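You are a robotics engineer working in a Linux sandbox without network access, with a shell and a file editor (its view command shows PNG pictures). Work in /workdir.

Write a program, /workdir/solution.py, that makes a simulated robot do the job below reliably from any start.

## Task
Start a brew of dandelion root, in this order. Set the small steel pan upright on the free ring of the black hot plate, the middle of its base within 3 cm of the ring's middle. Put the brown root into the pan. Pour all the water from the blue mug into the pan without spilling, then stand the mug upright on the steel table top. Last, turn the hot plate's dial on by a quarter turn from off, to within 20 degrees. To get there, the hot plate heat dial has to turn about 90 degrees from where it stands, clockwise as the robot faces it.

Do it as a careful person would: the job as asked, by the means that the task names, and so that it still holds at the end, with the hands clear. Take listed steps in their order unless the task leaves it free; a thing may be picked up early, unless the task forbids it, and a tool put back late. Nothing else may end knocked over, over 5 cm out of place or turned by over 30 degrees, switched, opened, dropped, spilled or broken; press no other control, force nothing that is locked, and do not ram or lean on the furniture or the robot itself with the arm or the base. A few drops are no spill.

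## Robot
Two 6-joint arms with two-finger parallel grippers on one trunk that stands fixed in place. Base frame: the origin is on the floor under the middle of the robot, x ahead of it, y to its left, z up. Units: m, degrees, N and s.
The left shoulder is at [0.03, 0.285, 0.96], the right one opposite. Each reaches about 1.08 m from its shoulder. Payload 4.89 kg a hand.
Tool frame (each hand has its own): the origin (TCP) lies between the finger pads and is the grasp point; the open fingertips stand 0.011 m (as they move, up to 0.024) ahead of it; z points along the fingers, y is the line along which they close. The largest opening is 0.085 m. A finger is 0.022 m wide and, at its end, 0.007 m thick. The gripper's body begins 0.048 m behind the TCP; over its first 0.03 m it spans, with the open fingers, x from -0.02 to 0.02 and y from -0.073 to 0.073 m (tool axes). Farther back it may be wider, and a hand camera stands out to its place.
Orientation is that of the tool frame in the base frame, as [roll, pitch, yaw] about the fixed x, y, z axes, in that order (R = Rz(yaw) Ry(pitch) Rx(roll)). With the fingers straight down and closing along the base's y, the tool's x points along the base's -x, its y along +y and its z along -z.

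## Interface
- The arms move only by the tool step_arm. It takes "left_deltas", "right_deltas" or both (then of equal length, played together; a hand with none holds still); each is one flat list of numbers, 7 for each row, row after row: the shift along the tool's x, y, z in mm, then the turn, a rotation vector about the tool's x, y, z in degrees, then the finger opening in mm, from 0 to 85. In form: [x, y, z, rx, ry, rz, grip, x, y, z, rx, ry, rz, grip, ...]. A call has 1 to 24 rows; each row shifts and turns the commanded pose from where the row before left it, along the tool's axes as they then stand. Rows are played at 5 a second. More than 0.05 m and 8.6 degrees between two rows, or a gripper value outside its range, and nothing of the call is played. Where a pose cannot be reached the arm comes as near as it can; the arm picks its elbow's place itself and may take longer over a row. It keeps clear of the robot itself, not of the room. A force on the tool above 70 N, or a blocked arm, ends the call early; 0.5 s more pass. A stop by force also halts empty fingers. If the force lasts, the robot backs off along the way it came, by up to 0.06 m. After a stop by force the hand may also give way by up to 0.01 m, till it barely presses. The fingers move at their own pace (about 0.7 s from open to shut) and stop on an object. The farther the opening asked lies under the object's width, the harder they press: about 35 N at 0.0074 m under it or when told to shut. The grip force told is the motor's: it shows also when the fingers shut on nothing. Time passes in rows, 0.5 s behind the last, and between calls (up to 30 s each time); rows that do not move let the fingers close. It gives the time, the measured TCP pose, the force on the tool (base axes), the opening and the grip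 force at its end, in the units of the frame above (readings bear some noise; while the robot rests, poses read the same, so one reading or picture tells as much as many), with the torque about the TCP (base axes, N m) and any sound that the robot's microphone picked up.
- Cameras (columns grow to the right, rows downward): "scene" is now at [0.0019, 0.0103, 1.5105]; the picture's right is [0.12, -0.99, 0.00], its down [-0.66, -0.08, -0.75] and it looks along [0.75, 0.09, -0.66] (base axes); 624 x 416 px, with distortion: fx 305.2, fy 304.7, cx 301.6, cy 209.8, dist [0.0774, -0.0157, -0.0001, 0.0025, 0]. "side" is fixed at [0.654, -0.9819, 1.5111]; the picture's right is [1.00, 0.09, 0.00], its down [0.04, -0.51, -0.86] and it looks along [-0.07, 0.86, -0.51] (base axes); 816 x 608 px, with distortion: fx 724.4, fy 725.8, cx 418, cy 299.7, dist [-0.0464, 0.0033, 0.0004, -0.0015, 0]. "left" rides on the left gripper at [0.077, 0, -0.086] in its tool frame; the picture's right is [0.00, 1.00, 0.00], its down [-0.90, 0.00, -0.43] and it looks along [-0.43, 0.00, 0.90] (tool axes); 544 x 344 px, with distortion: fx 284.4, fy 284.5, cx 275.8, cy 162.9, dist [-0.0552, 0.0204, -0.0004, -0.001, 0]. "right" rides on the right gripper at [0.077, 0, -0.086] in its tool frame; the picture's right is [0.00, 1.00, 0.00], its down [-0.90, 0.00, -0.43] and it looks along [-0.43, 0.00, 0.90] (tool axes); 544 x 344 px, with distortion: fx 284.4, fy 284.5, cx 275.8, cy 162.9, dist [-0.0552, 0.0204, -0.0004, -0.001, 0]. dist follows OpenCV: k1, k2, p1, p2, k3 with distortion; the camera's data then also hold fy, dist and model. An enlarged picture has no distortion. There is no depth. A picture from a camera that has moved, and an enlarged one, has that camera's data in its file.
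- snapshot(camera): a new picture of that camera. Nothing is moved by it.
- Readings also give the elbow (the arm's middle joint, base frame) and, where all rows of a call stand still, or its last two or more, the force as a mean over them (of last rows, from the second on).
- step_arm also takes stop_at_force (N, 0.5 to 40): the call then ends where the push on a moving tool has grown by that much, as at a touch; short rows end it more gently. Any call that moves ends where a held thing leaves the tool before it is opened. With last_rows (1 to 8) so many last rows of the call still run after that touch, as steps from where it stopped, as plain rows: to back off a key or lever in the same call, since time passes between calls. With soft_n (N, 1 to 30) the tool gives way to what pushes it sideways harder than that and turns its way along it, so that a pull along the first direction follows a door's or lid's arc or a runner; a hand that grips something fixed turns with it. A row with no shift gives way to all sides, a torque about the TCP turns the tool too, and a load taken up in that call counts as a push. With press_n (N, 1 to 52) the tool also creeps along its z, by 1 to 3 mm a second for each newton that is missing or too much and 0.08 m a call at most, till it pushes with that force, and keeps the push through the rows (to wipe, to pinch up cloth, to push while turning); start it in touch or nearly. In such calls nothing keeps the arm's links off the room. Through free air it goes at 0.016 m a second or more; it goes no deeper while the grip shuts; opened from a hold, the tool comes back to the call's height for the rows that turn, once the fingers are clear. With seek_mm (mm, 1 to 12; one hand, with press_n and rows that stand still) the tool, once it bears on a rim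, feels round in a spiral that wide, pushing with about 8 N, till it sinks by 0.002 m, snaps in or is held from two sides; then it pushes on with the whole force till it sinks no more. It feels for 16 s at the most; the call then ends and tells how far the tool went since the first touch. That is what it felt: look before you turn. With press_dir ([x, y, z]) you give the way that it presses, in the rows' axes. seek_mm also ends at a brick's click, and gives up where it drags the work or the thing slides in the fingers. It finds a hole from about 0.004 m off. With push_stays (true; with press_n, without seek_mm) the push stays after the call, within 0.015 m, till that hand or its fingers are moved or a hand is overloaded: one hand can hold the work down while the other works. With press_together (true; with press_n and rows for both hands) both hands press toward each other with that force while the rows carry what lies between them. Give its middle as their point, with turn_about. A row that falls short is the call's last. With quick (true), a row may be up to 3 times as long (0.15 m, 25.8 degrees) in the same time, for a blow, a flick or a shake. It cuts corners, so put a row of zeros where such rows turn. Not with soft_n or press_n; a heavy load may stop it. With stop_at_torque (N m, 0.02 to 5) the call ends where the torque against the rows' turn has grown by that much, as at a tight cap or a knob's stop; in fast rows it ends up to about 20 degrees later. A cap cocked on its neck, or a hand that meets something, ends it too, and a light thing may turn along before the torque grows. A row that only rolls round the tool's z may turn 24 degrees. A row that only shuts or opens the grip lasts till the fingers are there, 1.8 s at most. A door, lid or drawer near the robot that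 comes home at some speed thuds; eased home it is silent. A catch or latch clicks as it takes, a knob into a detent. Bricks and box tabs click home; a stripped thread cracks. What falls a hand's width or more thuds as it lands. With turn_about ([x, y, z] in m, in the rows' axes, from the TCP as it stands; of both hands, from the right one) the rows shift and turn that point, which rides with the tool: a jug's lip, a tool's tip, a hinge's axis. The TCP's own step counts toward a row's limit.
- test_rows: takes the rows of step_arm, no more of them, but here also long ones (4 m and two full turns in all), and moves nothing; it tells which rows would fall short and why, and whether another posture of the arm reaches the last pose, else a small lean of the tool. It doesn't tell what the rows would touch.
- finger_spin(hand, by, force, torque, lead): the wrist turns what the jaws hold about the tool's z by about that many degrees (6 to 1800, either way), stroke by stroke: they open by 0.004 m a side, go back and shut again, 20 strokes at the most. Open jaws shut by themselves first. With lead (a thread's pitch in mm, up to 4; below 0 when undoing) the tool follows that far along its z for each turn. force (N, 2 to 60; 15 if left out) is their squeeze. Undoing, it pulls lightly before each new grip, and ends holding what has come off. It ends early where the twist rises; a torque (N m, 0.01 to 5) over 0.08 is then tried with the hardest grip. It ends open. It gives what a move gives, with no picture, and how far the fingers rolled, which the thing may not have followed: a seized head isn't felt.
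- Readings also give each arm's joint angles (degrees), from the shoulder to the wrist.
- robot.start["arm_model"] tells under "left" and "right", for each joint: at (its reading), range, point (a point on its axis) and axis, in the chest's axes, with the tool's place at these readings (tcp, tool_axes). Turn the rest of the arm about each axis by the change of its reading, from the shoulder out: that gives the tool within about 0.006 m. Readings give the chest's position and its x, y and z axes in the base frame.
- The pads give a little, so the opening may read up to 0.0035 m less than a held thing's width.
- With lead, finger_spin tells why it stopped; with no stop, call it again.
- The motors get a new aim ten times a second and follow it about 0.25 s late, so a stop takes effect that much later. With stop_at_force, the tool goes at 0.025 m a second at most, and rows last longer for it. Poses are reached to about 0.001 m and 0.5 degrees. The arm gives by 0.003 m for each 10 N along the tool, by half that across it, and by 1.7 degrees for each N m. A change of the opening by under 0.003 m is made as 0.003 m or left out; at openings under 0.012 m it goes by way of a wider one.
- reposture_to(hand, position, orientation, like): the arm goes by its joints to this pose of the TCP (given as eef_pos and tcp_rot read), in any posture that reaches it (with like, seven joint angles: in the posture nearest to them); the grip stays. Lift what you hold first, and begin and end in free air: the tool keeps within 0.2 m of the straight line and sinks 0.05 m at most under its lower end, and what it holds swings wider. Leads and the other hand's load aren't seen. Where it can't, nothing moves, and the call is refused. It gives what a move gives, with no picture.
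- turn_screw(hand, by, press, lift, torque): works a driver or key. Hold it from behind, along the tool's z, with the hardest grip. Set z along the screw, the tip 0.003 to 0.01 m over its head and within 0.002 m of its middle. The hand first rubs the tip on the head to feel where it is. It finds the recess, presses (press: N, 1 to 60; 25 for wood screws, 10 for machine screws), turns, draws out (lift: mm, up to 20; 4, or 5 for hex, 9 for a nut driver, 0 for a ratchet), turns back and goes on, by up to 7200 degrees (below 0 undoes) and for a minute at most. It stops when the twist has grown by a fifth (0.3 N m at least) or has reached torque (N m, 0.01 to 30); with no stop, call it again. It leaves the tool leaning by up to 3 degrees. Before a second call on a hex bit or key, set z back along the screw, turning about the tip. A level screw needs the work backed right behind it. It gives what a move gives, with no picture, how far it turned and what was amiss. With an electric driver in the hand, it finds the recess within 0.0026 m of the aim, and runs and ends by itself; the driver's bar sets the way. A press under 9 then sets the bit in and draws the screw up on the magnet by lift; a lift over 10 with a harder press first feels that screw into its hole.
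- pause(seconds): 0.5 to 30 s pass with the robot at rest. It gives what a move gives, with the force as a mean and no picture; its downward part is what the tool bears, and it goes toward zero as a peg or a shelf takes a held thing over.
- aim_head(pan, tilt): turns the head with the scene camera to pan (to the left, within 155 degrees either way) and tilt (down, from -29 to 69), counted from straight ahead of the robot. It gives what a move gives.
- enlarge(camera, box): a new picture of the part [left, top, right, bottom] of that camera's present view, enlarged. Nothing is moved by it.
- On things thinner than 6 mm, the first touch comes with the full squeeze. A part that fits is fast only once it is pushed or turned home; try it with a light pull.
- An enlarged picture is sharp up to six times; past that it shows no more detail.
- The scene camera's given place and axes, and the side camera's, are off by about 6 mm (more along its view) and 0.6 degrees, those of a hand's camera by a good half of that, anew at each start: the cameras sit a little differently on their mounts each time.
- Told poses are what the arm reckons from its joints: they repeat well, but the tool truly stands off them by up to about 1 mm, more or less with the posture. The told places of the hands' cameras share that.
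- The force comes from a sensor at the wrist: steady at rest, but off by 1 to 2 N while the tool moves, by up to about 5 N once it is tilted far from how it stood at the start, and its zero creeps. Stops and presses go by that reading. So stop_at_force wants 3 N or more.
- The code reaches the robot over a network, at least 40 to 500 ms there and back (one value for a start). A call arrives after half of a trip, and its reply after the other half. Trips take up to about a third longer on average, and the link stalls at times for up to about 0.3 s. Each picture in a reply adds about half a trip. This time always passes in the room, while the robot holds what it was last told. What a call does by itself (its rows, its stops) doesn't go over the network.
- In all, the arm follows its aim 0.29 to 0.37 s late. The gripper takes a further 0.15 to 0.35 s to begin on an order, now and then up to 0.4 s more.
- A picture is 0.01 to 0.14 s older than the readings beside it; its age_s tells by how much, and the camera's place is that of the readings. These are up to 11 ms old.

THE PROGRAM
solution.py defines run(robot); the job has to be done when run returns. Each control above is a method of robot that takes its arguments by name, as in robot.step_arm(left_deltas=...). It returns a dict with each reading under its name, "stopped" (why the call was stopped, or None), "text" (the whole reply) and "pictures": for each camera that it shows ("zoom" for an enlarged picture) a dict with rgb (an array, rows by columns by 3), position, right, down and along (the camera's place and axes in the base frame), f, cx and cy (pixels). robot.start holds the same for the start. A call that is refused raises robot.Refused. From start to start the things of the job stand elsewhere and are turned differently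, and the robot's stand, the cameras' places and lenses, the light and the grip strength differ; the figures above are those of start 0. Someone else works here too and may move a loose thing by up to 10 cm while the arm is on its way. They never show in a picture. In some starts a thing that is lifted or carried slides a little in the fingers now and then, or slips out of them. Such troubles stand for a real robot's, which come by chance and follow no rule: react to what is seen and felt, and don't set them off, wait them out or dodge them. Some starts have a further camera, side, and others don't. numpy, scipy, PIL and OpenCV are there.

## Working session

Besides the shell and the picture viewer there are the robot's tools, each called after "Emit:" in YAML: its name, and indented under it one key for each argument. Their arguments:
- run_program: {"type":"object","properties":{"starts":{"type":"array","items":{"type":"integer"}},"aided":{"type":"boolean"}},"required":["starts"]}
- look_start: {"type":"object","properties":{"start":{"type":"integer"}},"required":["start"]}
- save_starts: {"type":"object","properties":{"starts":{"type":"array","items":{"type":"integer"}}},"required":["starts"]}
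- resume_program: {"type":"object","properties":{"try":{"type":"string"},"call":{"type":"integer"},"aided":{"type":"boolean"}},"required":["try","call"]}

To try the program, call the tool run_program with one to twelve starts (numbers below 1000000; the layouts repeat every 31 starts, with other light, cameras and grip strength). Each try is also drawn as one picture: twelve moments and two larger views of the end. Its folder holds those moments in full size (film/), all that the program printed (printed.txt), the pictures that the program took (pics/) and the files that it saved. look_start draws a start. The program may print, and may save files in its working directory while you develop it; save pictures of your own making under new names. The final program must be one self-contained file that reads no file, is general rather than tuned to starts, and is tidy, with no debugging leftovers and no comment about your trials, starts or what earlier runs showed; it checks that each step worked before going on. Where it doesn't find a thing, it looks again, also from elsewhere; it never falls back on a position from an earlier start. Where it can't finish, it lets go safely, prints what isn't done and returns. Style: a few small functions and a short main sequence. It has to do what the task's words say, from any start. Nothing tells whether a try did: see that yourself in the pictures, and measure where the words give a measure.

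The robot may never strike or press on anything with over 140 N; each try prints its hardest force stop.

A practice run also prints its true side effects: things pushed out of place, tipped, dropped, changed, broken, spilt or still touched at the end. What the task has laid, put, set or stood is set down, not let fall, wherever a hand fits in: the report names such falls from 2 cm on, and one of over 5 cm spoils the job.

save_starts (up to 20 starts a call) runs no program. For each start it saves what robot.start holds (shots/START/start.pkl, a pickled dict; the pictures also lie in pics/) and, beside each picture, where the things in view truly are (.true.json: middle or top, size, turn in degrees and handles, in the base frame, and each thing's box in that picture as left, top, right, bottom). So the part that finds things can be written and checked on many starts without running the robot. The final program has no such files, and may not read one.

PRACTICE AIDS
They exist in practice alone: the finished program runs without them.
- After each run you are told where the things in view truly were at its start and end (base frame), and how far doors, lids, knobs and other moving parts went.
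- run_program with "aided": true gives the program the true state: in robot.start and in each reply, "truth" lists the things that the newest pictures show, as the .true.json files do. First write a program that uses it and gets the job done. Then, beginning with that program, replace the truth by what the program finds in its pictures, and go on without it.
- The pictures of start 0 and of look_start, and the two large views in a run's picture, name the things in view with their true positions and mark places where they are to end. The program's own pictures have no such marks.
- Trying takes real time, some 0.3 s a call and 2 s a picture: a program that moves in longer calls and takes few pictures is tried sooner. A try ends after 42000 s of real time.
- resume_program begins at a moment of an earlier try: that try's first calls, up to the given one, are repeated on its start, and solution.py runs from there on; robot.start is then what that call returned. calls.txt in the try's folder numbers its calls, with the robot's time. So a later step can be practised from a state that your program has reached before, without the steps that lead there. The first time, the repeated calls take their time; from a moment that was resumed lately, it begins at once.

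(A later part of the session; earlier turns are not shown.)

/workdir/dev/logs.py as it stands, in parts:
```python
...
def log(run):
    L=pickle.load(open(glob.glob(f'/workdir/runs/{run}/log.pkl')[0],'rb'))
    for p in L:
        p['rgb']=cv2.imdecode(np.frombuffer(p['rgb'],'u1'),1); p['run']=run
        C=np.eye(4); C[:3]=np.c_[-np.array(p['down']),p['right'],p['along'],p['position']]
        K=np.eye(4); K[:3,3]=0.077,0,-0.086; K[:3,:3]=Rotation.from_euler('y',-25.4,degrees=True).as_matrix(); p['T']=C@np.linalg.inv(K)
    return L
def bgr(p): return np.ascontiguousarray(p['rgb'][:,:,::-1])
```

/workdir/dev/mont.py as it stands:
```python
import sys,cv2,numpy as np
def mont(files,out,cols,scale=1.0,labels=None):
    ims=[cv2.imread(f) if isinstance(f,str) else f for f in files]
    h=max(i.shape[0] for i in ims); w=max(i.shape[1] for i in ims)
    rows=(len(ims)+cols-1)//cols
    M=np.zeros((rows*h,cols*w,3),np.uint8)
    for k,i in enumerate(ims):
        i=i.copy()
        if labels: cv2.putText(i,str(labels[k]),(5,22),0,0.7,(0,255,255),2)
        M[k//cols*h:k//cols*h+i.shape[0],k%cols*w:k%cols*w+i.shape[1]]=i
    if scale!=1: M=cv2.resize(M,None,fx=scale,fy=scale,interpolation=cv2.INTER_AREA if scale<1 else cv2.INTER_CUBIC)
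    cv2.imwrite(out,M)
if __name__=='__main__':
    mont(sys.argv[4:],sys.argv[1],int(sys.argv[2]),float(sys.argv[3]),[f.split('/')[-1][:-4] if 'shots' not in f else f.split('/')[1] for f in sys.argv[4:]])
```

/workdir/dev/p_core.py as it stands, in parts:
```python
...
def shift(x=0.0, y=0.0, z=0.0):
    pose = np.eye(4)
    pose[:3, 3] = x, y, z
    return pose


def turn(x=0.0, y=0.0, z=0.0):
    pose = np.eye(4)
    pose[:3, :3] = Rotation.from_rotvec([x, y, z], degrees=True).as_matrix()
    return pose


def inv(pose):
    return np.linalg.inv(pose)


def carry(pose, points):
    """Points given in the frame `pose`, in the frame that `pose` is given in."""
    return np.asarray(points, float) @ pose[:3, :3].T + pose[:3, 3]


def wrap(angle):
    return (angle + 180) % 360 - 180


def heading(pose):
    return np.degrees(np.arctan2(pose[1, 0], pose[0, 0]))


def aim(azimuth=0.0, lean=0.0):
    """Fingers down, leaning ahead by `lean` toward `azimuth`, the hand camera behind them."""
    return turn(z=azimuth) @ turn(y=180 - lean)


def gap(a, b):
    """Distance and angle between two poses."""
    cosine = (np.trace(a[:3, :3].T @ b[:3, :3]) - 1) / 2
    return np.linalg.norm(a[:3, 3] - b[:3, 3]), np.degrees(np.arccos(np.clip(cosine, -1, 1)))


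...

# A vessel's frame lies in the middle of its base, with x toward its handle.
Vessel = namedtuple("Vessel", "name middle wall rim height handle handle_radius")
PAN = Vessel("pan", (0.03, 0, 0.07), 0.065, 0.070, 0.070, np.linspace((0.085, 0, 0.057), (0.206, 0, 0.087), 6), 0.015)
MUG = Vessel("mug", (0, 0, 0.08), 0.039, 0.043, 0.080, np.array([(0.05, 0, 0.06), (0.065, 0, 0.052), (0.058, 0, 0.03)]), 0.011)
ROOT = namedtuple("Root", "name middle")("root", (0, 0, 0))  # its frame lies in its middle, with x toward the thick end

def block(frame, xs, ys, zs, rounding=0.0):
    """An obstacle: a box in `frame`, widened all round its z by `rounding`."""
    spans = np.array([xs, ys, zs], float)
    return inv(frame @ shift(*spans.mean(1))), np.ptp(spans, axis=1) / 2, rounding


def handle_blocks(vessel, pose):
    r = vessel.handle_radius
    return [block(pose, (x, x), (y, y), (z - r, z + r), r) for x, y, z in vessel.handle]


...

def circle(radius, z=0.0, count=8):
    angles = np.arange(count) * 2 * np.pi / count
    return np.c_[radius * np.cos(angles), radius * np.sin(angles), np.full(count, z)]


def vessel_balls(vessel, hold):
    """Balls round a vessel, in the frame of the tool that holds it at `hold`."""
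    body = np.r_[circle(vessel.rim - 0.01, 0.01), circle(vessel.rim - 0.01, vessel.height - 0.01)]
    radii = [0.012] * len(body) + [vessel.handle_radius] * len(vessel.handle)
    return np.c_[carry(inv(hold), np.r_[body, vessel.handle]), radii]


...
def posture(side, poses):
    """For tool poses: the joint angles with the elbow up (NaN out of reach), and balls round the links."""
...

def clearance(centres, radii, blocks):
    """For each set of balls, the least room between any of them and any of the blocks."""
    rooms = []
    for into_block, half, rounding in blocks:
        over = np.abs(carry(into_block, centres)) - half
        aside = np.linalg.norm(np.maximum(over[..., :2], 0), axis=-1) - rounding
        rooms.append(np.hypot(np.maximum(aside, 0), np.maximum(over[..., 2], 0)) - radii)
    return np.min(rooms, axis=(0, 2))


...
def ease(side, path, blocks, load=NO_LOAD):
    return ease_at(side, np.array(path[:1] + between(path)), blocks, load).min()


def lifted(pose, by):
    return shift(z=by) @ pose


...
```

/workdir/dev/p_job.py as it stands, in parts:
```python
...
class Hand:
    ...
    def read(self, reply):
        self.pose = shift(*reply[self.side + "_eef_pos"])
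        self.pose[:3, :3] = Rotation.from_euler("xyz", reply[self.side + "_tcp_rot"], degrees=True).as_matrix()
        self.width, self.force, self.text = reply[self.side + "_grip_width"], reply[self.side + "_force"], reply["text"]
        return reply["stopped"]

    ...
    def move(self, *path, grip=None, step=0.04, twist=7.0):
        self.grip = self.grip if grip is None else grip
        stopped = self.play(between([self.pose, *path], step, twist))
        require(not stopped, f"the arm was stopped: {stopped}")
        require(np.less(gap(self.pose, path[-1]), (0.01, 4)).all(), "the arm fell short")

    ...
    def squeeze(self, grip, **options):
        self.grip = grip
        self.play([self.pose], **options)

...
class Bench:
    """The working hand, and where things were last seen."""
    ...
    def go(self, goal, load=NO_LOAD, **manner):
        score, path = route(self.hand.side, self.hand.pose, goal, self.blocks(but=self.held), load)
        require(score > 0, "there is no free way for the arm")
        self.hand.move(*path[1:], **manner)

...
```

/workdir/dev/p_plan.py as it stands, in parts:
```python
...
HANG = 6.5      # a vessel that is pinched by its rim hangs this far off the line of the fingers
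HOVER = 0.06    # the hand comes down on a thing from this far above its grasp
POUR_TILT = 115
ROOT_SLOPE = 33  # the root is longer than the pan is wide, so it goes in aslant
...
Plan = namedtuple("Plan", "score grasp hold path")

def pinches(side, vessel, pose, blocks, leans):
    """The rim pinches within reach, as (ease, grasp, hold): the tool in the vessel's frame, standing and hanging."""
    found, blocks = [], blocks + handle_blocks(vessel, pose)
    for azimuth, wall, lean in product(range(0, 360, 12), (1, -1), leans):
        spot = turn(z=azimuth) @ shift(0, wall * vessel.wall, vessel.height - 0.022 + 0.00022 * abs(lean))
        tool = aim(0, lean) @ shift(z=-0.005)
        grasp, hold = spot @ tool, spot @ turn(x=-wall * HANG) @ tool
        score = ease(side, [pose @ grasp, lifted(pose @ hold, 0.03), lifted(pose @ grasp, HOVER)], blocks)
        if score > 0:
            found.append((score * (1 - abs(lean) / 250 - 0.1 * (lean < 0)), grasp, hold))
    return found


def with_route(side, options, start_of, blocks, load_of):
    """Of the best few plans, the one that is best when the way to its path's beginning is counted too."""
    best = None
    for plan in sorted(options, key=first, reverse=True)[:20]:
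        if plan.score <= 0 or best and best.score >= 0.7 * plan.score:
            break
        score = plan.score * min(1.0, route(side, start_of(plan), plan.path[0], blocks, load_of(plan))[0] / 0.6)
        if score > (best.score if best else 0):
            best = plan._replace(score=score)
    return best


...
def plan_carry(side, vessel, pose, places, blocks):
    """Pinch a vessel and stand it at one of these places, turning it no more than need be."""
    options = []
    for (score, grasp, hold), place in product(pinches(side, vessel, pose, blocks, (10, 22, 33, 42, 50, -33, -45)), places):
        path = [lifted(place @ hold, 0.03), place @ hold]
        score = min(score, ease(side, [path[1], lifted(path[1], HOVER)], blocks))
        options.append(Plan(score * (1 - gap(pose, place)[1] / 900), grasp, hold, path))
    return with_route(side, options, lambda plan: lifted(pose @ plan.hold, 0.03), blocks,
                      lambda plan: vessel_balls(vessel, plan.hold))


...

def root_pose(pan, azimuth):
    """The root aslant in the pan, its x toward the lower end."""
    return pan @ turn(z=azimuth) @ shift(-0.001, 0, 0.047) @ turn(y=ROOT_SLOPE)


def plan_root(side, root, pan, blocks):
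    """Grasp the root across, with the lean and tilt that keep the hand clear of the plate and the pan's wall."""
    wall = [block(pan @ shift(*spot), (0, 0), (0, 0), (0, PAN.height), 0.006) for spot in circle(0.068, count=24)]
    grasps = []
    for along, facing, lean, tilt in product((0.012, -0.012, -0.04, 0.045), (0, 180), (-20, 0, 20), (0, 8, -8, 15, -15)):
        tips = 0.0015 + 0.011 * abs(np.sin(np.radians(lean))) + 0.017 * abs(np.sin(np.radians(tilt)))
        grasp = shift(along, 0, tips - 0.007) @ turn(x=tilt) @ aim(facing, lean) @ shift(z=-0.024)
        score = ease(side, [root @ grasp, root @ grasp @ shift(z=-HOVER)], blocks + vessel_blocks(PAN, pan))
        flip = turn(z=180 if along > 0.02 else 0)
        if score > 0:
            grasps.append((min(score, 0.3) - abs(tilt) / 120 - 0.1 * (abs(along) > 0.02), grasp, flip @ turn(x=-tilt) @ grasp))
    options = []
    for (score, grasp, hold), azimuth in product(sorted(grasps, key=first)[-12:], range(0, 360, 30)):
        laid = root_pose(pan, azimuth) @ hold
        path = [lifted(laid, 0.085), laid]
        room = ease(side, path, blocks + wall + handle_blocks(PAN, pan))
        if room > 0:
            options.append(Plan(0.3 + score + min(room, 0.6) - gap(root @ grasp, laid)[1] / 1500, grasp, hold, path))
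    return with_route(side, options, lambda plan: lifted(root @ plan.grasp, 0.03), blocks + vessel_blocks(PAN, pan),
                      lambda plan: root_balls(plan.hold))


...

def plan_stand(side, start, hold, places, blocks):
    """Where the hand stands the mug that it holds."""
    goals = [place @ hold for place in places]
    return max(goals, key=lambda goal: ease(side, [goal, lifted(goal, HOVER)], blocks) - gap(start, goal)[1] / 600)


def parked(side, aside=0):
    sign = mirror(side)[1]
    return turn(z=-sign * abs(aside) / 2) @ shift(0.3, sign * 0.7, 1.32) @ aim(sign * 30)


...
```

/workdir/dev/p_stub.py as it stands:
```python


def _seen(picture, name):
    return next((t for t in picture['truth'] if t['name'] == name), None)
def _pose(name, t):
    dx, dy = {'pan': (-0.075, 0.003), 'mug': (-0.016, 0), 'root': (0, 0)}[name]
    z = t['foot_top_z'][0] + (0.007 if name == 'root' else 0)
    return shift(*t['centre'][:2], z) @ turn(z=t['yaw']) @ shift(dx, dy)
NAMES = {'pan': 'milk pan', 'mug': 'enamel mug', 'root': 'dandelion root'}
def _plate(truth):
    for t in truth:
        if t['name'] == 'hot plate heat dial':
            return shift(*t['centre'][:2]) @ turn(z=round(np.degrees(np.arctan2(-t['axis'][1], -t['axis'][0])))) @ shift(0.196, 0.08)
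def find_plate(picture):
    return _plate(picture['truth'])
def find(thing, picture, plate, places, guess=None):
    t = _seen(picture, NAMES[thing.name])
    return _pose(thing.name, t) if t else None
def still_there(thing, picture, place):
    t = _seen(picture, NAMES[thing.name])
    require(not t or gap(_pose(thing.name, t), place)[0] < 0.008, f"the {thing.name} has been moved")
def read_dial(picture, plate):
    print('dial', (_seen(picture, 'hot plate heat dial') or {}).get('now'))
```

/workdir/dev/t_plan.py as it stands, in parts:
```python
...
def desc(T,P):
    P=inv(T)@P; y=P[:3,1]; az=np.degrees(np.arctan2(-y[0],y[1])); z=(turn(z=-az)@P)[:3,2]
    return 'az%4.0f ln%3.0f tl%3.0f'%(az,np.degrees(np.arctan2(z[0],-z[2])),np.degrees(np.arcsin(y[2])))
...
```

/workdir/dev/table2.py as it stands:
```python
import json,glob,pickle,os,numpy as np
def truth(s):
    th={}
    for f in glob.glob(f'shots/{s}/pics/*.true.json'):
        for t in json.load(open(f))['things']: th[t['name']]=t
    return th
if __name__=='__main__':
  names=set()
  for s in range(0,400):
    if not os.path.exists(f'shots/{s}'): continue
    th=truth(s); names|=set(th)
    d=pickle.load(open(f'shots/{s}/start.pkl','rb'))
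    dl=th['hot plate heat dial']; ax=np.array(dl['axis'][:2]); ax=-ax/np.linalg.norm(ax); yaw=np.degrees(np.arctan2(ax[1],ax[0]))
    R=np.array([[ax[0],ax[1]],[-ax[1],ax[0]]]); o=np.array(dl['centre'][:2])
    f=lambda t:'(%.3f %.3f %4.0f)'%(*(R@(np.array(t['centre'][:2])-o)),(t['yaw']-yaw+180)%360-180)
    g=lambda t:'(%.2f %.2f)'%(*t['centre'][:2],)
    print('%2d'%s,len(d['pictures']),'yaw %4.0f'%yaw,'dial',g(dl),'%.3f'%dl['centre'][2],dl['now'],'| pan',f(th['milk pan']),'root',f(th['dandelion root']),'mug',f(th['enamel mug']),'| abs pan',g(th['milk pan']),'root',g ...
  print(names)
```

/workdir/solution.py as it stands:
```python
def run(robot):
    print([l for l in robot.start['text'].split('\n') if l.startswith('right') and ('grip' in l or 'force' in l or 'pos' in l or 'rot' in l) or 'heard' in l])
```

```bash
cd /workdir; grep -h laid runs/009*/debug.txt runs/010*/debug.txt; cat dev/p_core.py dev/p_plan.py dev/p_stub.py dev/p_job.py > solution.py; cat >> solution.py <<'E'

def run(robot):
    bench=Bench(robot); truth=[]
    for cam in ('right','scene'):
        truth+=robot.snapshot(camera=cam)['truth']
    bench.plate=_plate(truth); bench.hand=hand=bench.hands['right']
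    for th in (PAN,ROOT): bench.places[th.name]=find(th,{'truth':truth},None,None)
    root=bench.places['root']
    for along in (0.012,-0.012):
        grasp=root@shift(along,0,0.0015-0.007)@aim(0,0)@shift(z=-0.024)
        if along>0: bench.go(grasp @ shift(z=-HOVER), grip=35)
        hand.move(grasp,step=0.02,grip=35)
        out=[]
        for o in np.arange(13,4,-0.5):
            r=robot.step_arm(right_deltas=[0,0,0,0,0,0,o+4,0,0,0,0,0,0,float(o)]); out.append((float(o),round(r['right_grip_width']*1000,1),r['right_finger_force']))
            if r['right_finger_force']>14: break
        print(along,out,r['clock'])
        hand.squeeze(35)
E
```

```text
laid True [ 0.0006  0.0005 -0.0036] 0.0096
laid True [ 0.0002  0.0008 -0.0014] 0.0
laid True [ 0.0003 -0.      0.0022] 0.007
laid True [-0.0002  0.0006 -0.0008] 0.0092
laid True [ 0.0006  0.0005 -0.0024] 0.0092
laid True [ 0.0002  0.0006 -0.002 ] 0.0088
laid True [ 0.0004 -0.0006 -0.0036] 0.0061
laid True [-0.0002  0.0002 -0.0016] 0.0092
laid True [-0.0005  0.0001 -0.0085] 0.0132
laid True [-0.0002  0.0006 -0.0026] 0.0093
laid True [ 0.0001  0.0002 -0.0042] 0.0041
laid True [ 0.0005  0.0001 -0.0031] 0.0096grep: runs/009*/debug.txt: No such file or directory
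```

Emit:
resume_program:
  try: "010_start18"
  call: 50
  aided: true

```text
start 18: the program ran to its end; ended at 144 s after 27 calls; force stops 0; side effects: none; picture: runs/017_start18/film.png
truly, at the start (base frame, m): milk pan middle [0.765, 0.19, 0.949], turned 180.0 degrees; hot plate top [0.815, -0.15, 0.965], turned -90.0 degrees; dandelion root middle [0.564, -0.027, 0.908], turned -95.0 degrees; enamel mug middle [0.589, 0.38, 0.94], turned -127.0 degrees; hot plate heat dial middle [0.619, -0.23, 0.937], turned to 210.0 degrees (shut 210.0, open 0.0); mini oven temperature dial middle [0.683, 0.318, 1.092], turned to -0.0 degrees (shut 0.0, open 270.0); mini oven timer dial middle [0.683, 0.318, 0.994], turned to -0.0 degrees (shut 0.0, open 270.0)
truly, at the end (base frame, m): milk pan middle [0.774, -0.214, 1.014], turned -121.0 degrees; dandelion root middle [0.562, -0.027, 0.908], turned -97.0 degrees; enamel mug middle [0.589, 0.38, 0.94], turned -127.0 degrees; cooking table top top [0.824, 0.2, 0.9], turned -90.0 degrees; hot plate heat dial middle [0.619, -0.23, 0.937], turned to 210.0 degrees (shut 210.0, open 0.0); hot plate middle [0.795, -0.15, 0.932], turned -90.0 degrees; mini oven timer dial middle [0.683, 0.318, 0.994], turned to -0.0 degrees (shut 0.0, open 270.0); mini oven temperature dial middle [0.683, 0.318, 1.092], turned to -0.0 degrees (shut 0.0, open 270.0)
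truly, parts that move: hot plate heat dial turns from 210 (shut) to 0 (open) degrees: 210 at the start, 210 to 210 on the way, 210 at the end; mini oven temperature dial turns from 0 (shut) to 270 (open) degrees: -0 at the start, -0 to -0 on the way, -0 at the end; mini oven timer dial turns from 0 (shut) to 270 (open) degrees: -0 at the start, -0 to -0 on the way, -0 at the end
0.012 [(13.0, 14.1, 0.1), (12.5, 11.8, 0.0), (12.0, 11.8, 0.1), (11.5, 11.1, 0.8), (11.0, 11.1, 2.2), (10.5, 11.1, 0.6), (10.0, 10.7, 20.4)] 111.7
-0.012 [(13.0, 12.6, 0.0), (12.5, 12.9, 0.1), (12.0, 11.5, 0.1), (11.5, 11.8, 0.0), (11.0, 11.1, 0.1), (10.5, 10.4, 0.0), (10.0, 10.4, 0.1), (9.5, 9.6, 0.3), (9.0, 9.6, 0.9), (8.5, 9.6, 1.0), (8.0, 9.2, 5.9), (7.5, 9.2, 5.1), (7.0, 8.5, 23.0)] 141.9
```

```bash
cd /workdir/dev; cat logs.py; cat t_mock.py; cat t_plan.py | head -40
```

```text
import sys,pickle,glob; sys.path.insert(0,'/workdir/dev')
import numpy as np,cv2
from scipy.spatial.transform import Rotation
from mont import mont
def log(run):
    L=pickle.load(open(glob.glob(f'/workdir/runs/{run}/log.pkl')[0],'rb'))
    for p in L:
        p['rgb']=cv2.imdecode(np.frombuffer(p['rgb'],'u1'),1); p['run']=run
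        C=np.eye(4); C[:3]=np.c_[-np.array(p['down']),p['right'],p['along'],p['position']]
        K=np.eye(4); K[:3,3]=0.077,0,-0.086; K[:3,:3]=Rotation.from_euler('y',-25.4,degrees=True).as_matrix(); p['T']=C@np.linalg.inv(K)
    return L
def bgr(p): return np.ascontiguousarray(p['rgb'][:,:,::-1])
"""Kinematic mock of the whole flow: checks that plans and routes exist."""
import sys,time,pickle,io,contextlib; sys.path.insert(0,'/workdir/dev')
exec(''.join(open('/workdir/dev/%s.py'%p).read() for p in('p_core','p_plan','p_job')))
from t_plan import layout,desc
from t_why import why
W={}
class R:
    class Refused(Exception): pass
    def aim_head(s,**k): return {}
    def enlarge(s,**k): return {'pictures':{'zoom':None}}
def _play(self,poses,**o):
    for p in poses:
        self.pose=p; self.trail.append(p); W['rows']+=1
    j=posture(self.side,np.array(poses))[0]
    if np.isnan(j).any() or (j<JOINT_RANGE[0]).any() or (j>JOINT_RANGE[1]).any() or np.abs(np.diff(j,axis=0,prepend=j[:1])).max()>45: W['log'].append('BADJOINT '+sys._getframe(2).f_code.co_name)
    self.width=max(self.grip/1000,0.033 if sys._getframe(2).f_code.co_name=='turn_dial' else 0.01); self.text='heard: click'
Hand.play=_play
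def _feel(self,goal,force):
    f=sys._getframe(1); line=open('/workdir/dev/p_job.py').read().split('\n')[f.f_lineno-1-OFF]
    touch='not hand.feel' not in line
    self.play([lifted(goal,0.012) if touch and 'dial' not in line else goal]); return touch
OFF=(open('/workdir/dev/p_core.py').read()+open('/workdir/dev/p_plan.py').read()).count('\n')
Hand.feel=_feel; Hand.picture=lambda s:None
def _w(s): W['w']=W.get('w',0)+1; return {'pinch':[0,3][W['w']%2==0]}.get(sys._getframe(1).f_code.co_name,-W['w'])
Hand.weight=_w
find_plate=lambda *a:W['plate']
def find(thing,picture,plate,places,guess=None): return W[thing.name]
still_there=lambda *a:True
read_dial=lambda *a:None
_stand=Bench.stand
def stand(self,goal):
    v=self.held; _stand(self,goal); W[v.name]=goal@inv(W['hold'])
Bench.stand=stand
_pinch=Bench.pinch
def pinch(self,v,plan): W['hold']=plan.hold; W['w']=0; W['log'].append('%s %.2f'%(v.name,plan.score)); _pinch(self,v,plan)
Bench.pinch=pinch
_go=Bench.go
def go(self,goal,load=NO_LOAD,**m):
    B=self.blocks(but=self.held); sc,path=route(self.hand.side,self.hand.pose,goal,B,load)
    if sc<0.4: W['log'].append('\n    route %.2f in %s %s -> %s: %s\n    '%(sc,sys._getframe(1).f_code.co_name,desc(self.plate,self.hand.pose),desc(self.plate,goal),why(self.hand.side,path,B,load)))
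    _go(self,goal,load,**m)
Bench.go=go
def free(T,pan,mug,root):
    B=[block(T,*f) for f in FURNITURE[1:]]
    pb=vessel_balls(PAN,inv(pan)); mb=vessel_balls(MUG,inv(mug)); rb=root_balls(inv(root))
    c=lambda b,B:clearance(b[None,:,:3],b[:,3],B)[0]
    I=inv(T)
    return c(pb,B)>0.008 and c(mb,B+vessel_blocks(PAN,pan))>0.01 and c(rb,B+vessel_blocks(PAN,pan)+vessel_blocks(MUG,mug))>0.02 and (I@mug)[0,3]>-0.25 and carry(I,rb[:,:3])[:,0].min()>-0.29 and -0.2<(I@pan)[0,3]<0.15 and carry(I,rb[:,:3])[:,1].min()>-0.15
for s in map(int,sys.argv[1:]):
    t0=time.time(); T,pan,mug,root=layout(s%31)
    if s>=31:
        rng=np.random.default_rng(s)
        while 1:
            L=[shift(*rng.uniform(-.075,.075,2))@p@turn(z=rng.uniform(-20,20)) for p in(pan,mug,root)]
            if free(T,*L): break
        pan,mug,root=L
    W.update(plate=T,pan=pan,mug=mug,root=root,log=[],rows=0)
    r=R(); r.start=pickle.load(open('shots/%d/start.pkl'%(s%31),'rb'))
    out=io.StringIO()
    with contextlib.redirect_stdout(out): run(r)
    bad=[l for l in out.getvalue().split('\n') if 'again' in l or 'Not done' in l or 'Stopping' in l]
    f=lambda p:'(%.2f %.2f %.0f)'%(*(inv(T)@p)[:2,3],heading(inv(T)@p))
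    print(s,' '.join(dict.fromkeys(W['log'])),sorted(set(bad)) or 'ok',f(pan)+f(mug)+f(root) if bad else '','rows',W['rows'],'%.0fs'%(time.time()-t0),flush=True)
import sys,time; sys.path.insert(0,'/workdir/dev')
exec(open('/workdir/dev/p_core.py').read()+open('/workdir/dev/p_plan.py').read())
from table2 import truth
def layout(s):
    th=truth(s); dl=th['hot plate heat dial']; yaw=round(np.degrees(np.arctan2(-dl['axis'][1],-dl['axis'][0])))
    T=shift(*dl['centre'][:2])@turn(z=yaw)@shift(0.196,0.08)
    f=lambda t,dx,dy=0,z=0.9:shift(*t['centre'][:2],z)@turn(z=t['yaw'])@shift(dx,dy)
    return T,f(th['milk pan'],-0.075,0.003),f(th['enamel mug'],-0.016),f(th['dandelion root'],0,0,0.907)
def desc(T,P):
    P=inv(T)@P; y=P[:3,1]; az=np.degrees(np.arctan2(-y[0],y[1])); z=(turn(z=-az)@P)[:3,2]
    return 'az%4.0f ln%3.0f tl%3.0f'%(az,np.degrees(np.arctan2(z[0],-z[2])),np.degrees(np.arcsin(y[2])))
if __name__=='__main__':
  for s in (range(31) if len(sys.argv)<2 else map(int,sys.argv[1:])):
    t0=time.time()
    T,pan,mug,root=layout(s); B=[block(T,*f) for f in FURNITURE]+[block(np.eye(4),*f) for f in TRUNK]
    side='left' if T[1,3]>0 else 'right'
    p=plan_carry(side,PAN,pan,ring_places(T),B+vessel_blocks(MUG,mug)); line='%2d pan '%s
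    if not p: print(line,'NONE'); continue
    on=p.path[-1]@inv(p.hold); line+='%.2f %s ->%4.0f'%(p.score,desc(T,pan@p.grasp),heading(inv(T)@on))
    r=plan_root(side,root,on,B+vessel_blocks(MUG,mug))
    line+=' | root '+('%.2f %s at %.3f > %s'%(r.score,desc(T,root@r.grasp),(r.grasp@shift(z=0.017))[0,3],desc(T,r.path[-1])) if r else 'NONE')
    m=plan_pour(side,mug,on,B)
    line+=' | mug '+('%.2f %s > %s'%(m.score,desc(T,mug@m.grasp),desc(T,m.path[0])) if m else 'NONE')
    if not m or m.score<0.3:
        c=plan_carry(side,MUG,mug,table_places(T),B+vessel_blocks(PAN,on)); 
        if c: m=plan_pour(side,c.path[-1]@inv(c.hold),on,B); line+=' STAGE %.2f %s then %.2f'%(c.score,desc(T,mug@c.grasp),m.score)
        else: line+=' STAGE NONE'
    line+=' | dial %.2f'%ease(side,[dial_pose(T,a) for a in(-45,0,45)],B[:1]+B[4:]+vessel_blocks(PAN,on)+vessel_blocks(MUG,mug))
    print(line,'%.0fs'%(time.time()-t0),flush=True)
```

```bash
cd /workdir/dev; python - <<'E'
from logs import *
from t_plan import *
exec(open('p_stub.py').read())
import os
for run in sorted(glob.glob('/workdir/runs/009_*')+glob.glob('/workdir/runs/010_*')):
    run=os.path.basename(run)
    L=log(run); P=[p for p in L if p['where'].startswith('picture<pinch') or p['where'].startswith('picture<stand')]
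    out=run[4:]
    for p in P:
        name='milk pan' if 'set_pan' in p['where'] else 'enamel mug'
        t=_seen(p,name)
        if not t: continue
        V=_pose('pan' if 'pan' in name else 'mug',t); G=inv(V)@p['T']
        if p['where'].startswith('picture<pinch') and t['foot_top_z'][0]<0.905: out+=' | %s at %4.0f ln %3.0f'%(name[-3:],np.degrees(np.arctan2(G[1,3],G[0,3])),np.degrees(np.arccos(-p['T'][2,2])))
        else: out+=' tilt %.0f'%t.get('tilt',0)
    print(out)
E
```

```text
start0 | pan at  100 ln  34 tilt 1 tilt 1
start1 | pan at  -40 ln  33 tilt 1 tilt 1 | mug at  -85 ln  50 tilt 2 tilt 2
start2 | pan at   86 ln  50 tilt 3 tilt 4
start3 | pan at  -39 ln  33 tilt 1 tilt 1
start0 | pan at  100 ln  33 tilt 2 tilt 2 | mug at  141 ln  50 tilt 3 tilt 3
start14 | pan at   66 ln  10 tilt 2 tilt 3 | mug at  -82 ln  38 tilt 3 tilt 4
start18 | pan at   98 ln  33 | pan at   96 ln  33 tilt 15 tilt 1 tilt 1 tilt 2
start2 | pan at   87 ln  50 tilt 3 tilt 2
start20 | pan at   76 ln  33 tilt 2 tilt 2 | mug at  -73 ln  38 tilt 1 tilt 2
start25 | pan at  -87 ln  33 | pan at  -85 ln  34 tilt 10 | mug at  -74 ln  49 tilt 4 tilt 17
start27 | pan at   44 ln  22 tilt 1 tilt 1 | mug at  -84 ln  38 tilt 2 tilt 9
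start28 | pan at  -39 ln  34 tilt 3 tilt 4
start29 | pan at  150 ln  10 tilt 3 tilt 2 | mug at  122 ln  38 tilt 2 tilt 11
start3 | pan at  -40 ln  33 tilt 0 tilt 1
start7 | pan at  -87 ln  33 | pan at  -86 ln  33 tilt 8
start9 | pan at   89 ln  42 tilt 1 tilt 1 | mug at  -83 ln  50 tilt 2 tilt 2
```

```bash
cd /workdir; for s in 25 27 29; do echo == $s; sed -n '/mug/,$p' runs/010_start$s/debug.txt | grep -v dial | cut -c1-110 | sed 's/      truth enamel //; s/<pour_water//' | head -16; done
```

```text
== 25
mug (0.604, 0.309, 0.942, -42, 3) at play<squeeze<pinch
mug (0.608, 0.306, 0.965, -45, 4) at play<move<pinch
weight 3.5 0.0104
mug (0.723, 0.027, 1.117, -7, 8) at play<move<go<carry
mug (0.862, -0.195, 1.117, 31, 8) at play<move<go<carry
mug (0.869, -0.208, 1.106, 34, 29) at play<move
mug (0.865, -0.201, 1.092, 35, 68) at play<move
mug (0.852, -0.175, 1.103, 31, 107) at play<move
mug (0.852, -0.173, 1.103, 31, 109) at play<move
tilted 0.1 -0.0 0.3
mug (0.862, -0.192, 1.096, 30, 14) at play<move
mug (0.863, -0.193, 1.121, 30, 14) at play<move
poured 0.7000000000000002
mug (0.664, 0.139, 1.066, 18, 14) at play<move<go<carry
mug (0.667, 0.14, 0.974, 15, 17) at play<move<go<carry
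mug (0.667, 0.14, 0.952, 15, 17) at play<feel<stand
== 27
mug (0.309, 0.539, 0.941, 139, 1) at play<squeeze<pinch
mug (0.309, 0.539, 0.97, 140, 2) at play<move<pinch
weight 3.8 0.0099
mug (0.631, 0.464, 1.117, 97, 3) at play<move<go<carry
mug (0.778, 0.406, 1.116, 73, 3) at play<move<go<carry
mug (0.789, 0.397, 1.106, 71, 31) at play<move
mug (0.785, 0.401, 1.089, 59, 70) at play<move
mug (0.764, 0.418, 1.1, 43, 111) at play<move
tilted 0.8 0.9 0.7
mug (0.779, 0.406, 1.105, 73, 3) at play<move
mug (0.777, 0.408, 1.118, 74, 6) at play<move
poured 1.1
mug (0.427, 0.533, 1.02, 72, 9) at play<move<go<carry
mug (0.405, 0.528, 0.973, 72, 9) at play<move<go<carry
mug (0.405, 0.53, 0.949, 73, 11) at play<feel<stand
stood at [ 0.0003 -0.0001  0.0044] 0.0088
== 29
mug (0.722, -0.234, 0.941, 94, 2) at play<squeeze<pinch
mug (0.722, -0.234, 0.968, 94, 2) at play<move<pinch
weight 3.0 0.0106
mug (0.481, -0.52, 1.115, 86, 4) at play<move<go<carry
mug (0.409, -0.731, 1.114, 77, 7) at play<move<go<carry
mug (0.394, -0.729, 1.106, 82, 30) at play<move
mug (0.4, -0.729, 1.091, 86, 70) at play<move
mug (0.428, -0.735, 1.102, 93, 105) at play<move
tilted 1.7 1.5 1.6
mug (0.41, -0.732, 1.104, 76, 11) at play<move
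mug (0.41, -0.733, 1.116, 76, 11) at play<move
poured 0.0
mug (0.528, -0.422, 1.018, 75, 12) at play<move<go<carry
mug (0.554, -0.422, 0.97, 75, 11) at play<move<go<carry
mug (0.554, -0.424, 0.944, 75, 11) at play<feel<stand
stood at [ 0.0004 -0.0006  0.0036] 0.0089
```

```bash
cd /workdir/dev; cp p_core.py old_core.py; cp p_plan.py old_plan.py; cp p_job.py old_job.py; python - <<'E'
import re
s=open('p_core.py').read()
s=s.replace('''# A vessel's frame lies in the middle of its base, with x toward its handle.
Vessel = namedtuple("Vessel", "name middle wall rim height handle handle_radius")
PAN = Vessel("pan", (0.03, 0, 0.07), 0.065, 0.070, 0.070, np.linspace((0.085, 0, 0.057), (0.206, 0, 0.087), 6), 0.015)
MUG = Vessel("mug", (0, 0, 0.08), 0.039, 0.043, 0.080, np.array([(0.05, 0, 0.06), (0.065, 0, 0.052), (0.058, 0, 0.03)]), 0.011)
''','''# A vessel's frame lies in the middle of its base, with x toward its handle. Its parts are balls round handle and spout.
Vessel = namedtuple("Vessel", "name middle wall rim height parts")
PAN = Vessel("pan", (0.03, 0, 0.07), 0.065, 0.070, 0.070,
             np.r_[np.linspace((0.085, 0, 0.057, 0.015), (0.206, 0, 0.087, 0.015), 6), [(0, -0.07, 0.06, 0.015)]])
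MUG = Vessel("mug", (0, 0, 0.08), 0.039, 0.043, 0.080,
             np.array([(0.05, 0, 0.06, 0.011), (0.065, 0, 0.052, 0.011), (0.058, 0, 0.03, 0.011)]))
''')
a=s.index('def handle_blocks'); b=s.index('def circle')
s=s[:a]+'''def ball_blocks(frame, balls):
    return [block(frame, (x, x), (y, y), (z - r, z + r), r) for x, y, z, r in balls]


def vessel_blocks(vessel, pose):
    return [block(pose, (0, 0), (0, 0), (0, vessel.height), vessel.rim)] + ball_blocks(pose, vessel.parts)


'''+s[b:]
s=s.replace('''    radii = [0.012] * len(body) + [vessel.handle_radius] * len(vessel.handle)
    return np.c_[carry(inv(hold), np.r_[body, vessel.handle]), radii]''','''    balls = np.r_[np.c_[body, np.full(len(body), 0.012)], vessel.parts]
    return np.c_[carry(inv(hold), balls[:, :3]), balls[:, 3]]''')
s=s.replace('''def clearance(''','''def arm_blocks(side, pose):
    """An arm at rest, as an obstacle for the other."""
    _, (links,), radii = posture(side, pose[None])
    return ball_blocks(np.eye(4), np.c_[links, np.add(radii, 0.03)][[1, 2, 4, 6]]) + ball_blocks(pose, [(0, 0, -0.12, 0.13)])


def clearance(''')
open('p_core.py','w').write(s)

s=open('p_plan.py').read()
a=s.index('def pinches'); b=s.index('def with_route')
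s=s[:a]+'''def pinches(side, vessel, pose, blocks, leans):
    """The rim pinches within reach, as (ease, grasp, hold): the tool in the vessel's frame, standing and hanging."""
    found, blocks = [], blocks + ball_blocks(pose, vessel.parts)
    open_fingers = np.array([(0, sign * y, z, 0.011) for y, z in ((0.024, 0.004), (0.038, -0.022)) for sign in (1, -1)])
    for azimuth, wall, lean in product(range(0, 360, 12), (1, -1), leans):
        spot = turn(z=azimuth) @ shift(0.00008 * lean, wall * vessel.wall, vessel.height - 0.022 + 0.00022 * abs(lean))
        tool = aim(0, lean) @ shift(z=-0.005)
        grasp, hold = spot @ tool, spot @ turn(x=-wall * HANG) @ tool
        score = ease(side, [pose @ grasp, lifted(pose @ hold, 0.03), lifted(pose @ grasp, HOVER)], blocks, open_fingers)
        if score > 0:
            found.append((score * (1 - abs(lean) / 250 - 0.1 * (lean < 0)), grasp, hold))
    return found


'''+s[b:]
s=s.replace('''        options.append(Plan(score * (1 - gap(pose, place)[1] / 900), grasp, hold, path))''','''        twist = abs(grasp[1, 3]) / vessel.wall  # the handle's weight would turn the vessel in the fingers
        options.append(Plan(score * (1 - gap(pose, place)[1] / 900 - twist / 6), grasp, hold, path))''')
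a=s.index('def root_pose'); b=s.index('def plan_stand')
s=s[:a]+'''def root_pose(pan, azimuth, aside):
    """The root aslant in the pan, its x toward the lower end."""
    return pan @ turn(z=azimuth) @ shift(-0.002, aside, 0.047) @ turn(y=ROOT_SLOPE)


def plan_root(side, root, pan, blocks):
    """Grasp the root across its thicker half and lay it off the pan's middle, to leave room for the water."""
    wall = ball_blocks(pan, vessel_wall()) + ball_blocks(pan, PAN.parts)
    grasps = []
    for along, facing, lean, tilt in product((0.005, 0.015, 0.035), (0, 180), (-20, 0, 20), (0, 8, -8, 15, -15)):
        tips = 0.0015 + 0.011 * abs(np.sin(np.radians(lean))) + 0.017 * abs(np.sin(np.radians(tilt)))
        grasp = shift(along, 0, tips - 0.007) @ turn(x=tilt) @ aim(facing, lean) @ shift(z=-0.024)
        score = ease(side, [root @ grasp, root @ grasp @ shift(z=-HOVER)], blocks + vessel_blocks(PAN, pan))
        if score > 0:
            liking = min(score, 0.3) - abs(tilt) / 120 - abs(lean) / 400 - 0.05 * (along < 0.01)
            grasps += [(liking - flip / 1200, grasp, turn(z=flip) @ turn(x=-tilt) @ grasp) for flip in (0, 180)]
    options = []
    for (liking, grasp, hold), azimuth, aside in product(sorted(grasps, key=first)[-24:], range(0, 360, 30), (0.013, -0.013)):
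        laid = root_pose(pan, azimuth, aside) @ hold
        path = [lifted(laid, 0.085), laid]
        room = ease(side, path, blocks + wall)
        if room > 0:
            options.append(Plan(0.4 + liking + min(room, 0.4) - gap(root @ grasp, laid)[1] / 1500, grasp, hold, path))
    return with_route(side, options, lambda plan: lifted(root @ plan.grasp, 0.03), blocks + vessel_blocks(PAN, pan),
                      lambda plan: root_balls(plan.hold))


def root_balls(hold):
    return np.c_[carry(inv(hold), np.linspace((-0.06, 0, 0), (0.06, 0, 0), 5)), np.full(5, 0.008)]


def spout_over(pan, root, azimuth):
    """Where a stream toward `azimuth` begins if it is to fall farthest from the pan's wall and the root: (room, frame)."""
    frame = pan @ turn(z=azimuth)
    lips = np.array(list(product(np.arange(-0.055, 0.03, 0.003), np.arange(-0.045, 0.046, 0.003), [0])))
    stream = lips[:, None] + np.outer((0, 0.014, 0.028), (1, 0, 0))
    off_root = np.abs(carry(inv(root) @ frame, stream)[..., 1]) - 0.007
    room = np.minimum(0.063 - np.linalg.norm(stream, axis=2), off_root).min(1)
    return room.max(), frame @ shift(*lips[room.argmax()])


def pour_pose(spout, tilt):
    """The mug, x toward its lip, tilted with the lip as low over the pan's rim as the mug's foot allows."""
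    rise = 0.014 + MUG.height * max(0.0, np.cos(np.radians(tilt)))
    return spout @ shift(z=PAN.height + rise) @ turn(y=tilt) @ shift(-MUG.rim, 0, -MUG.height)


def plan_pour(side, mug, pan, root, blocks):
    """Pinch the mug and tip it over a part of its rim that is far from both the fingers and its handle."""
    def path_of(spout, at_lip, tilts):
        poses = [pour_pose(spout, tilt) @ at_lip for tilt in tilts]
        return [lifted(poses[0], 0.01)] + poses

    def rate(room, spout, at_lip):
        return ease(side, path_of(spout, at_lip, (0, 60, POUR_TILT)), around) * min(1.0, room / 0.025), spout

    around, pours, options = blocks + vessel_blocks(PAN, pan), {}, []
    spouts = [spout_over(pan, root, azimuth) for azimuth in range(0, 360, 10)]
    for (score, grasp, hold), off in product(pinches(side, MUG, mug, around, (38, 48, -48)), (25, -25, 40, -40, 55, -55)):
        lip = wrap(np.degrees(np.arctan2(grasp[1, 3], grasp[0, 3])) + 180 + off)
        at_lip = turn(z=-lip) @ hold
        key = tuple(at_lip.round(2).flat)
        if key not in pours:
            pours[key] = sorted((rate(*spout, at_lip) for spout in spouts), key=first)[-3:]
        for pour_score, spout in pours[key]:
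            if abs(lip) > 65 and pour_score > 0:
                path = path_of(spout, at_lip, range(0, POUR_TILT + 1, 5))
                liking = 1 - abs(off) / 200 - gap(mug @ hold, path[0])[1] / 900
                options.append(Plan(min(score, pour_score) * liking, grasp, hold, path))
    return with_route(side, options, lambda plan: lifted(mug @ plan.hold, 0.03), around,
                      lambda plan: vessel_balls(MUG, plan.hold))


'''+s[b:]
s=s.replace('''    wall = ball_blocks(pan, vessel_wall()) + ball_blocks(pan, PAN.parts)
''','''    wall = [block(pan @ shift(*spot), (0, 0), (0, 0), (0, PAN.height), 0.006) for spot in circle(0.068, count=24)]
''').replace("room = ease(side, path, blocks + wall)","room = ease(side, path, blocks + wall + ball_blocks(pan, PAN.parts[:-1]))")
open('p_plan.py','w').write(s)
s=open('t_plan.py').read()
s=s.replace("r=plan_root(side,root,on,B+vessel_blocks(MUG,mug))","r=plan_root(side,root,on,B+vessel_blocks(MUG,mug)); laid=r.path[-1]@inv(r.hold) if r else on")
s=s.replace("mug,on,B)\n    line+=' | mug","mug,on,laid,B)\n    line+=' | mug").replace("c.path[-1]@inv(c.hold),on,B)","c.path[-1]@inv(c.hold),on,laid,B)")
s=s.replace("(r.grasp@shift(z=0.017))[0,3],desc(T,r.path[-1]))","(r.hold@shift(z=0.024))[0,3],desc(T,r.path[-1]))")
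s=s.replace("    p=plan_carry(side,PAN","    o={'left':'right','right':'left'}[side]; B+=arm_blocks(o,parked(o))\n    p=plan_carry(side,PAN")
s=s.replace("line+='%.2f %s ->%4.0f'%(p.score,desc(T,pan@p.grasp),heading(inv(T)@on))","line+='%.2f at%4.0f%s ->%4.0f'%(p.score,np.degrees(np.arctan2(p.grasp[1,3],p.grasp[0,3])),desc(T,pan@p.grasp)[6:12],heading(inv(T)@on))")
s=s.replace("    line+=' | dial","    #line+=' | dial").replace("print(line,","print(line.replace(' tl  0','').replace(' tl -0',''),")
open('t_plan.py','w').write(s)
E
cd ..; (python dev/t_plan.py $(seq 0 15) > /tmp/a.txt 2>&1 &); python dev/t_plan.py $(seq 16 30) > /tmp/b.txt 2>&1; sleep 8; cat /tmp/a.txt /tmp/b.txt
```

```text
 0 pan 0.67 at 126 ln 33 ->  95 | root 0.97 az  81 ln-20 at 0.005 > az  65 ln 13 | mug 0.51 az  -9 ln 48 > az  65 ln 48 tl  6 2s
 1 pan 0.23 at -42 ln 33 ->-120 | root 0.85 az -90 ln-20 at 0.015 > az -60 ln 13 | mug 0.41 az  90 ln 48 > az  65 ln 48 tl  7 2s
 2 pan 0.39 at  90 ln 50 ->  95 | root 0.97 az  74 ln-20 at 0.005 > az  65 ln 13 | mug 0.45 az  58 ln 48 > az -40 ln 48 tl -6 2s
 3 pan 0.23 at -42 ln 33 ->-120 | root 0.97 az  58 ln-20 at 0.005 > az  60 ln 13 | mug 0.20 az -21 ln 48 > az  75 ln 48 tl  7 STAGE 0.89 az   3 ln 22 then 0.37 5s
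 4 pan 0.40 at -42 ln 22 ->-120 | root 0.96 az-104 ln-20 at 0.005 > az -60 ln 13 | mug 0.54 az  51 ln 48 > az  65 ln 48 tl  6 2s
 5 pan 0.59 at 102 ln 42 ->-120 | root 0.79 az  75 ln-21 tl-15 at 0.015 > az  60 ln 13 | mug 0.38 az  90 ln 48 > az  45 ln 48 tl  7 2s
 6 pan 0.76 at  54 ln 10 ->-120 | root 0.97 az  98 ln-20 at 0.005 > az  90 ln 13 | mug 0.50 az -15 ln 48 > az  70 ln 48 tl  6 2s
 7 pan 0.40 at -42 ln 22 ->-120 | root 0.97 az  18 ln-20 at 0.005 > az  30 ln 13 | mug 0.55 az  65 ln 48 > az -45 ln 48 tl -6 3s
 8 pan 0.60 at 102 ln 42 ->  95 | root 0.97 az -95 ln 20 at 0.005 > az -85 ln-13 | mug 0.44 az  34 ln 38 > az  75 ln 38 tl  6 2s
 9 pan 0.13 at  78 ln-45 ->  95 | root 0.97 az  90 ln-20 at 0.005 > az  65 ln 13 | mug 0.41 az 114 ln 48 > az  65 ln 48 tl  7 2s
10 pan 0.37 at  90 ln 50 ->  95 | root 0.97 az  45 ln-20 at 0.005 > az  35 ln 13 | mug 0.45 az  61 ln 48 > az -30 ln 48 tl -6 2s
11 pan 0.67 at 102 ln 33 ->-120 | root 0.86 az  91 ln 20 at 0.015 > az  90 ln-13 | mug 0.56 az  59 ln 48 > az  70 ln 48 tl  6 2s
12 pan 0.65 at 114 ln 42 ->-120 | root 0.84 az  85 ln 21 tl-15 at 0.005 > az 120 ln-13 | mug 0.42 az  24 ln 48 > az  70 ln 48 tl  6 2s
13 pan 0.76 at  54 ln 10 ->-120 | root 0.97 az  80 ln 20 at 0.005 > az  90 ln-13 | mug 0.52 az  -1 ln 48 > az  60 ln 48 tl  6 3s
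14 pan 0.77 at 126 ln 10 ->-120 | root 0.97 az-125 ln-20 at 0.005 > az-120 ln 13 | mug 0.56 az  29 ln 38 > az -25 ln 38 tl -6 4s
15 pan 0.23 at -42 ln 33 ->-120 | root 0.97 az -49 ln-20 at 0.005 > az -60 ln 13 | mug 0.43 az  54 ln 48 > az  55 ln 48 tl  7 2s
16 pan 0.23 at -42 ln 33 ->-120 | root 0.95 az-114 ln-20 at 0.005 > az -60 ln 13 | mug 0.20 az  36 ln 48 > az  55 ln 48 tl  7 STAGE 0.78 az  24 ln 42 then 0.37 4s
17 pan 0.37 at  90 ln 50 ->  95 | root 0.97 az  95 ln-20 at 0.005 > az  65 ln 13 | mug 0.60 az   8 ln 48 > az  60 ln 48 tl  6 2s
18 pan 0.67 at 102 ln 33 ->-120 | root 0.97 az  85 ln-20 at 0.005 > az  90 ln 13 | mug 0.37 az  41 ln 48 > az  55 ln 48 tl  6 2s
19 pan 0.56 at  90 ln 33 ->-120 | root 0.97 az 146 ln-20 at 0.005 > az 120 ln 13 | mug 0.37 az  24 ln 48 > az -45 ln 48 tl -6 2s
20 pan 0.24 at  66 ln-33 ->  95 | root 0.97 az 123 ln-20 at 0.005 > az 125 ln 13 | mug 0.37 az   7 ln 48 > az  50 ln 48 tl  6 2s
21 pan 0.64 at 102 ln 42 ->-120 | root 0.82 az  80 ln-20 tl -8 at 0.015 > az  90 ln 13 | mug 0.20 az  11 ln 48 > az  55 ln 48 tl  7 STAGE 0.60 az  23 ln 42 then 0.46 5s
22 pan 0.54 at  90 ln 42 ->  95 | root 0.97 az 126 ln-20 at 0.005 > az  95 ln 13 | mug 0.56 az  47 ln 48 > az  65 ln 48 tl  6 2s
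23 pan 0.40 at -42 ln 22 ->-120 | root 0.97 az -51 ln-20 at 0.005 > az -60 ln 13 | mug 0.44 az  90 ln 48 > az  65 ln 48 tl  6 2s
24 pan 0.57 at -42 ln 10 ->-120 | root 0.97 az -75 ln-20 at 0.005 > az -90 ln 13 | mug 0.61 az   2 ln 48 > az -35 ln 48 tl -6 3s
25 pan 0.78 at 162 ln 22 ->  95 | root 0.97 az 120 ln-20 at 0.005 > az  95 ln 13 | mug 0.48 az  75 ln 48 > az -45 ln 48 tl -6 3s
26 pan 0.23 at -42 ln 33 ->-120 | root 0.91 az -74 ln 20 tl  8 at 0.005 > az -90 ln-13 | mug 0.61 az 109 ln 48 > az  75 ln 48 tl  7 3s
27 pan 0.69 at  42 ln 22 ->-120 | root 0.97 az -88 ln-20 at 0.005 > az -90 ln 13 | mug 0.61 az  90 ln 48 > az  45 ln 48 tl  7 3s
28 pan 0.14 at -42 ln 33 ->-120 | root 0.97 az  90 ln-20 at 0.005 > az  90 ln 13 | mug 0.28 az  55 ln 48 > az  55 ln 48 tl  7 STAGE 0.82 az   7 ln 33 then 0.39 6s
29 pan 0.77 at 126 ln 10 ->-120 | root 0.88 az   1 ln 20 at -0.035 > az  -0 ln-13 | mug 0.49 az -17 ln 38 > az -35 ln 38 tl  7 5s
30 pan 0.60 at 102 ln 22 ->  95 | root 0.97 az -86 ln-20 at 0.005 > az -55 ln 13 | mug 0.50 az   8 ln 48 > az -30 ln 48 tl -6 2s
```

```bash
cd /workdir/dev; cat mont.py | head -12; python - <<'E'
from logs import *
out=[]
for run in ('010_start25','010_start29','010_start9'):
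    L=log(run)
    P=[p for p in L if 'pour_water' in p['where'] and not 'views' in p['where']]
    print(run,[p['where'].split('<')[1] for p in P])
    out+=[bgr(p) for p in P][-5:-1]
cv2.imwrite('/tmp/m.png',np.vstack([np.hstack([cv2.resize(o,(408,258),interpolation=cv2.INTER_AREA) for o in out[i:i+4]]) for i in range(0,12,4)]))
E
```

```text
import sys,cv2,numpy as np
def mont(files,out,cols,scale=1.0,labels=None):
    ims=[cv2.imread(f) if isinstance(f,str) else f for f in files]
    h=max(i.shape[0] for i in ims); w=max(i.shape[1] for i in ims)
    rows=(len(ims)+cols-1)//cols
    M=np.zeros((rows*h,cols*w,3),np.uint8)
    for k,i in enumerate(ims):
        i=i.copy()
        if labels: cv2.putText(i,str(labels[k]),(5,22),0,0.7,(0,255,255),2)
        M[k//cols*h:k//cols*h+i.shape[0],k%cols*w:k%cols*w+i.shape[1]]=i
    if scale!=1: M=cv2.resize(M,None,fx=scale,fy=scale,interpolation=cv2.INTER_AREA if scale<1 else cv2.INTER_CUBIC)
    cv2.imwrite(out,M)
010_start25 ['hover', 'pinch', 'pinch', 'pour_water', 'stand']
010_start29 ['hover', 'pinch', 'pinch', 'pour_water', 'stand']
010_start9 ['hover', 'pinch', 'pinch', 'pour_water', 'stand']
```

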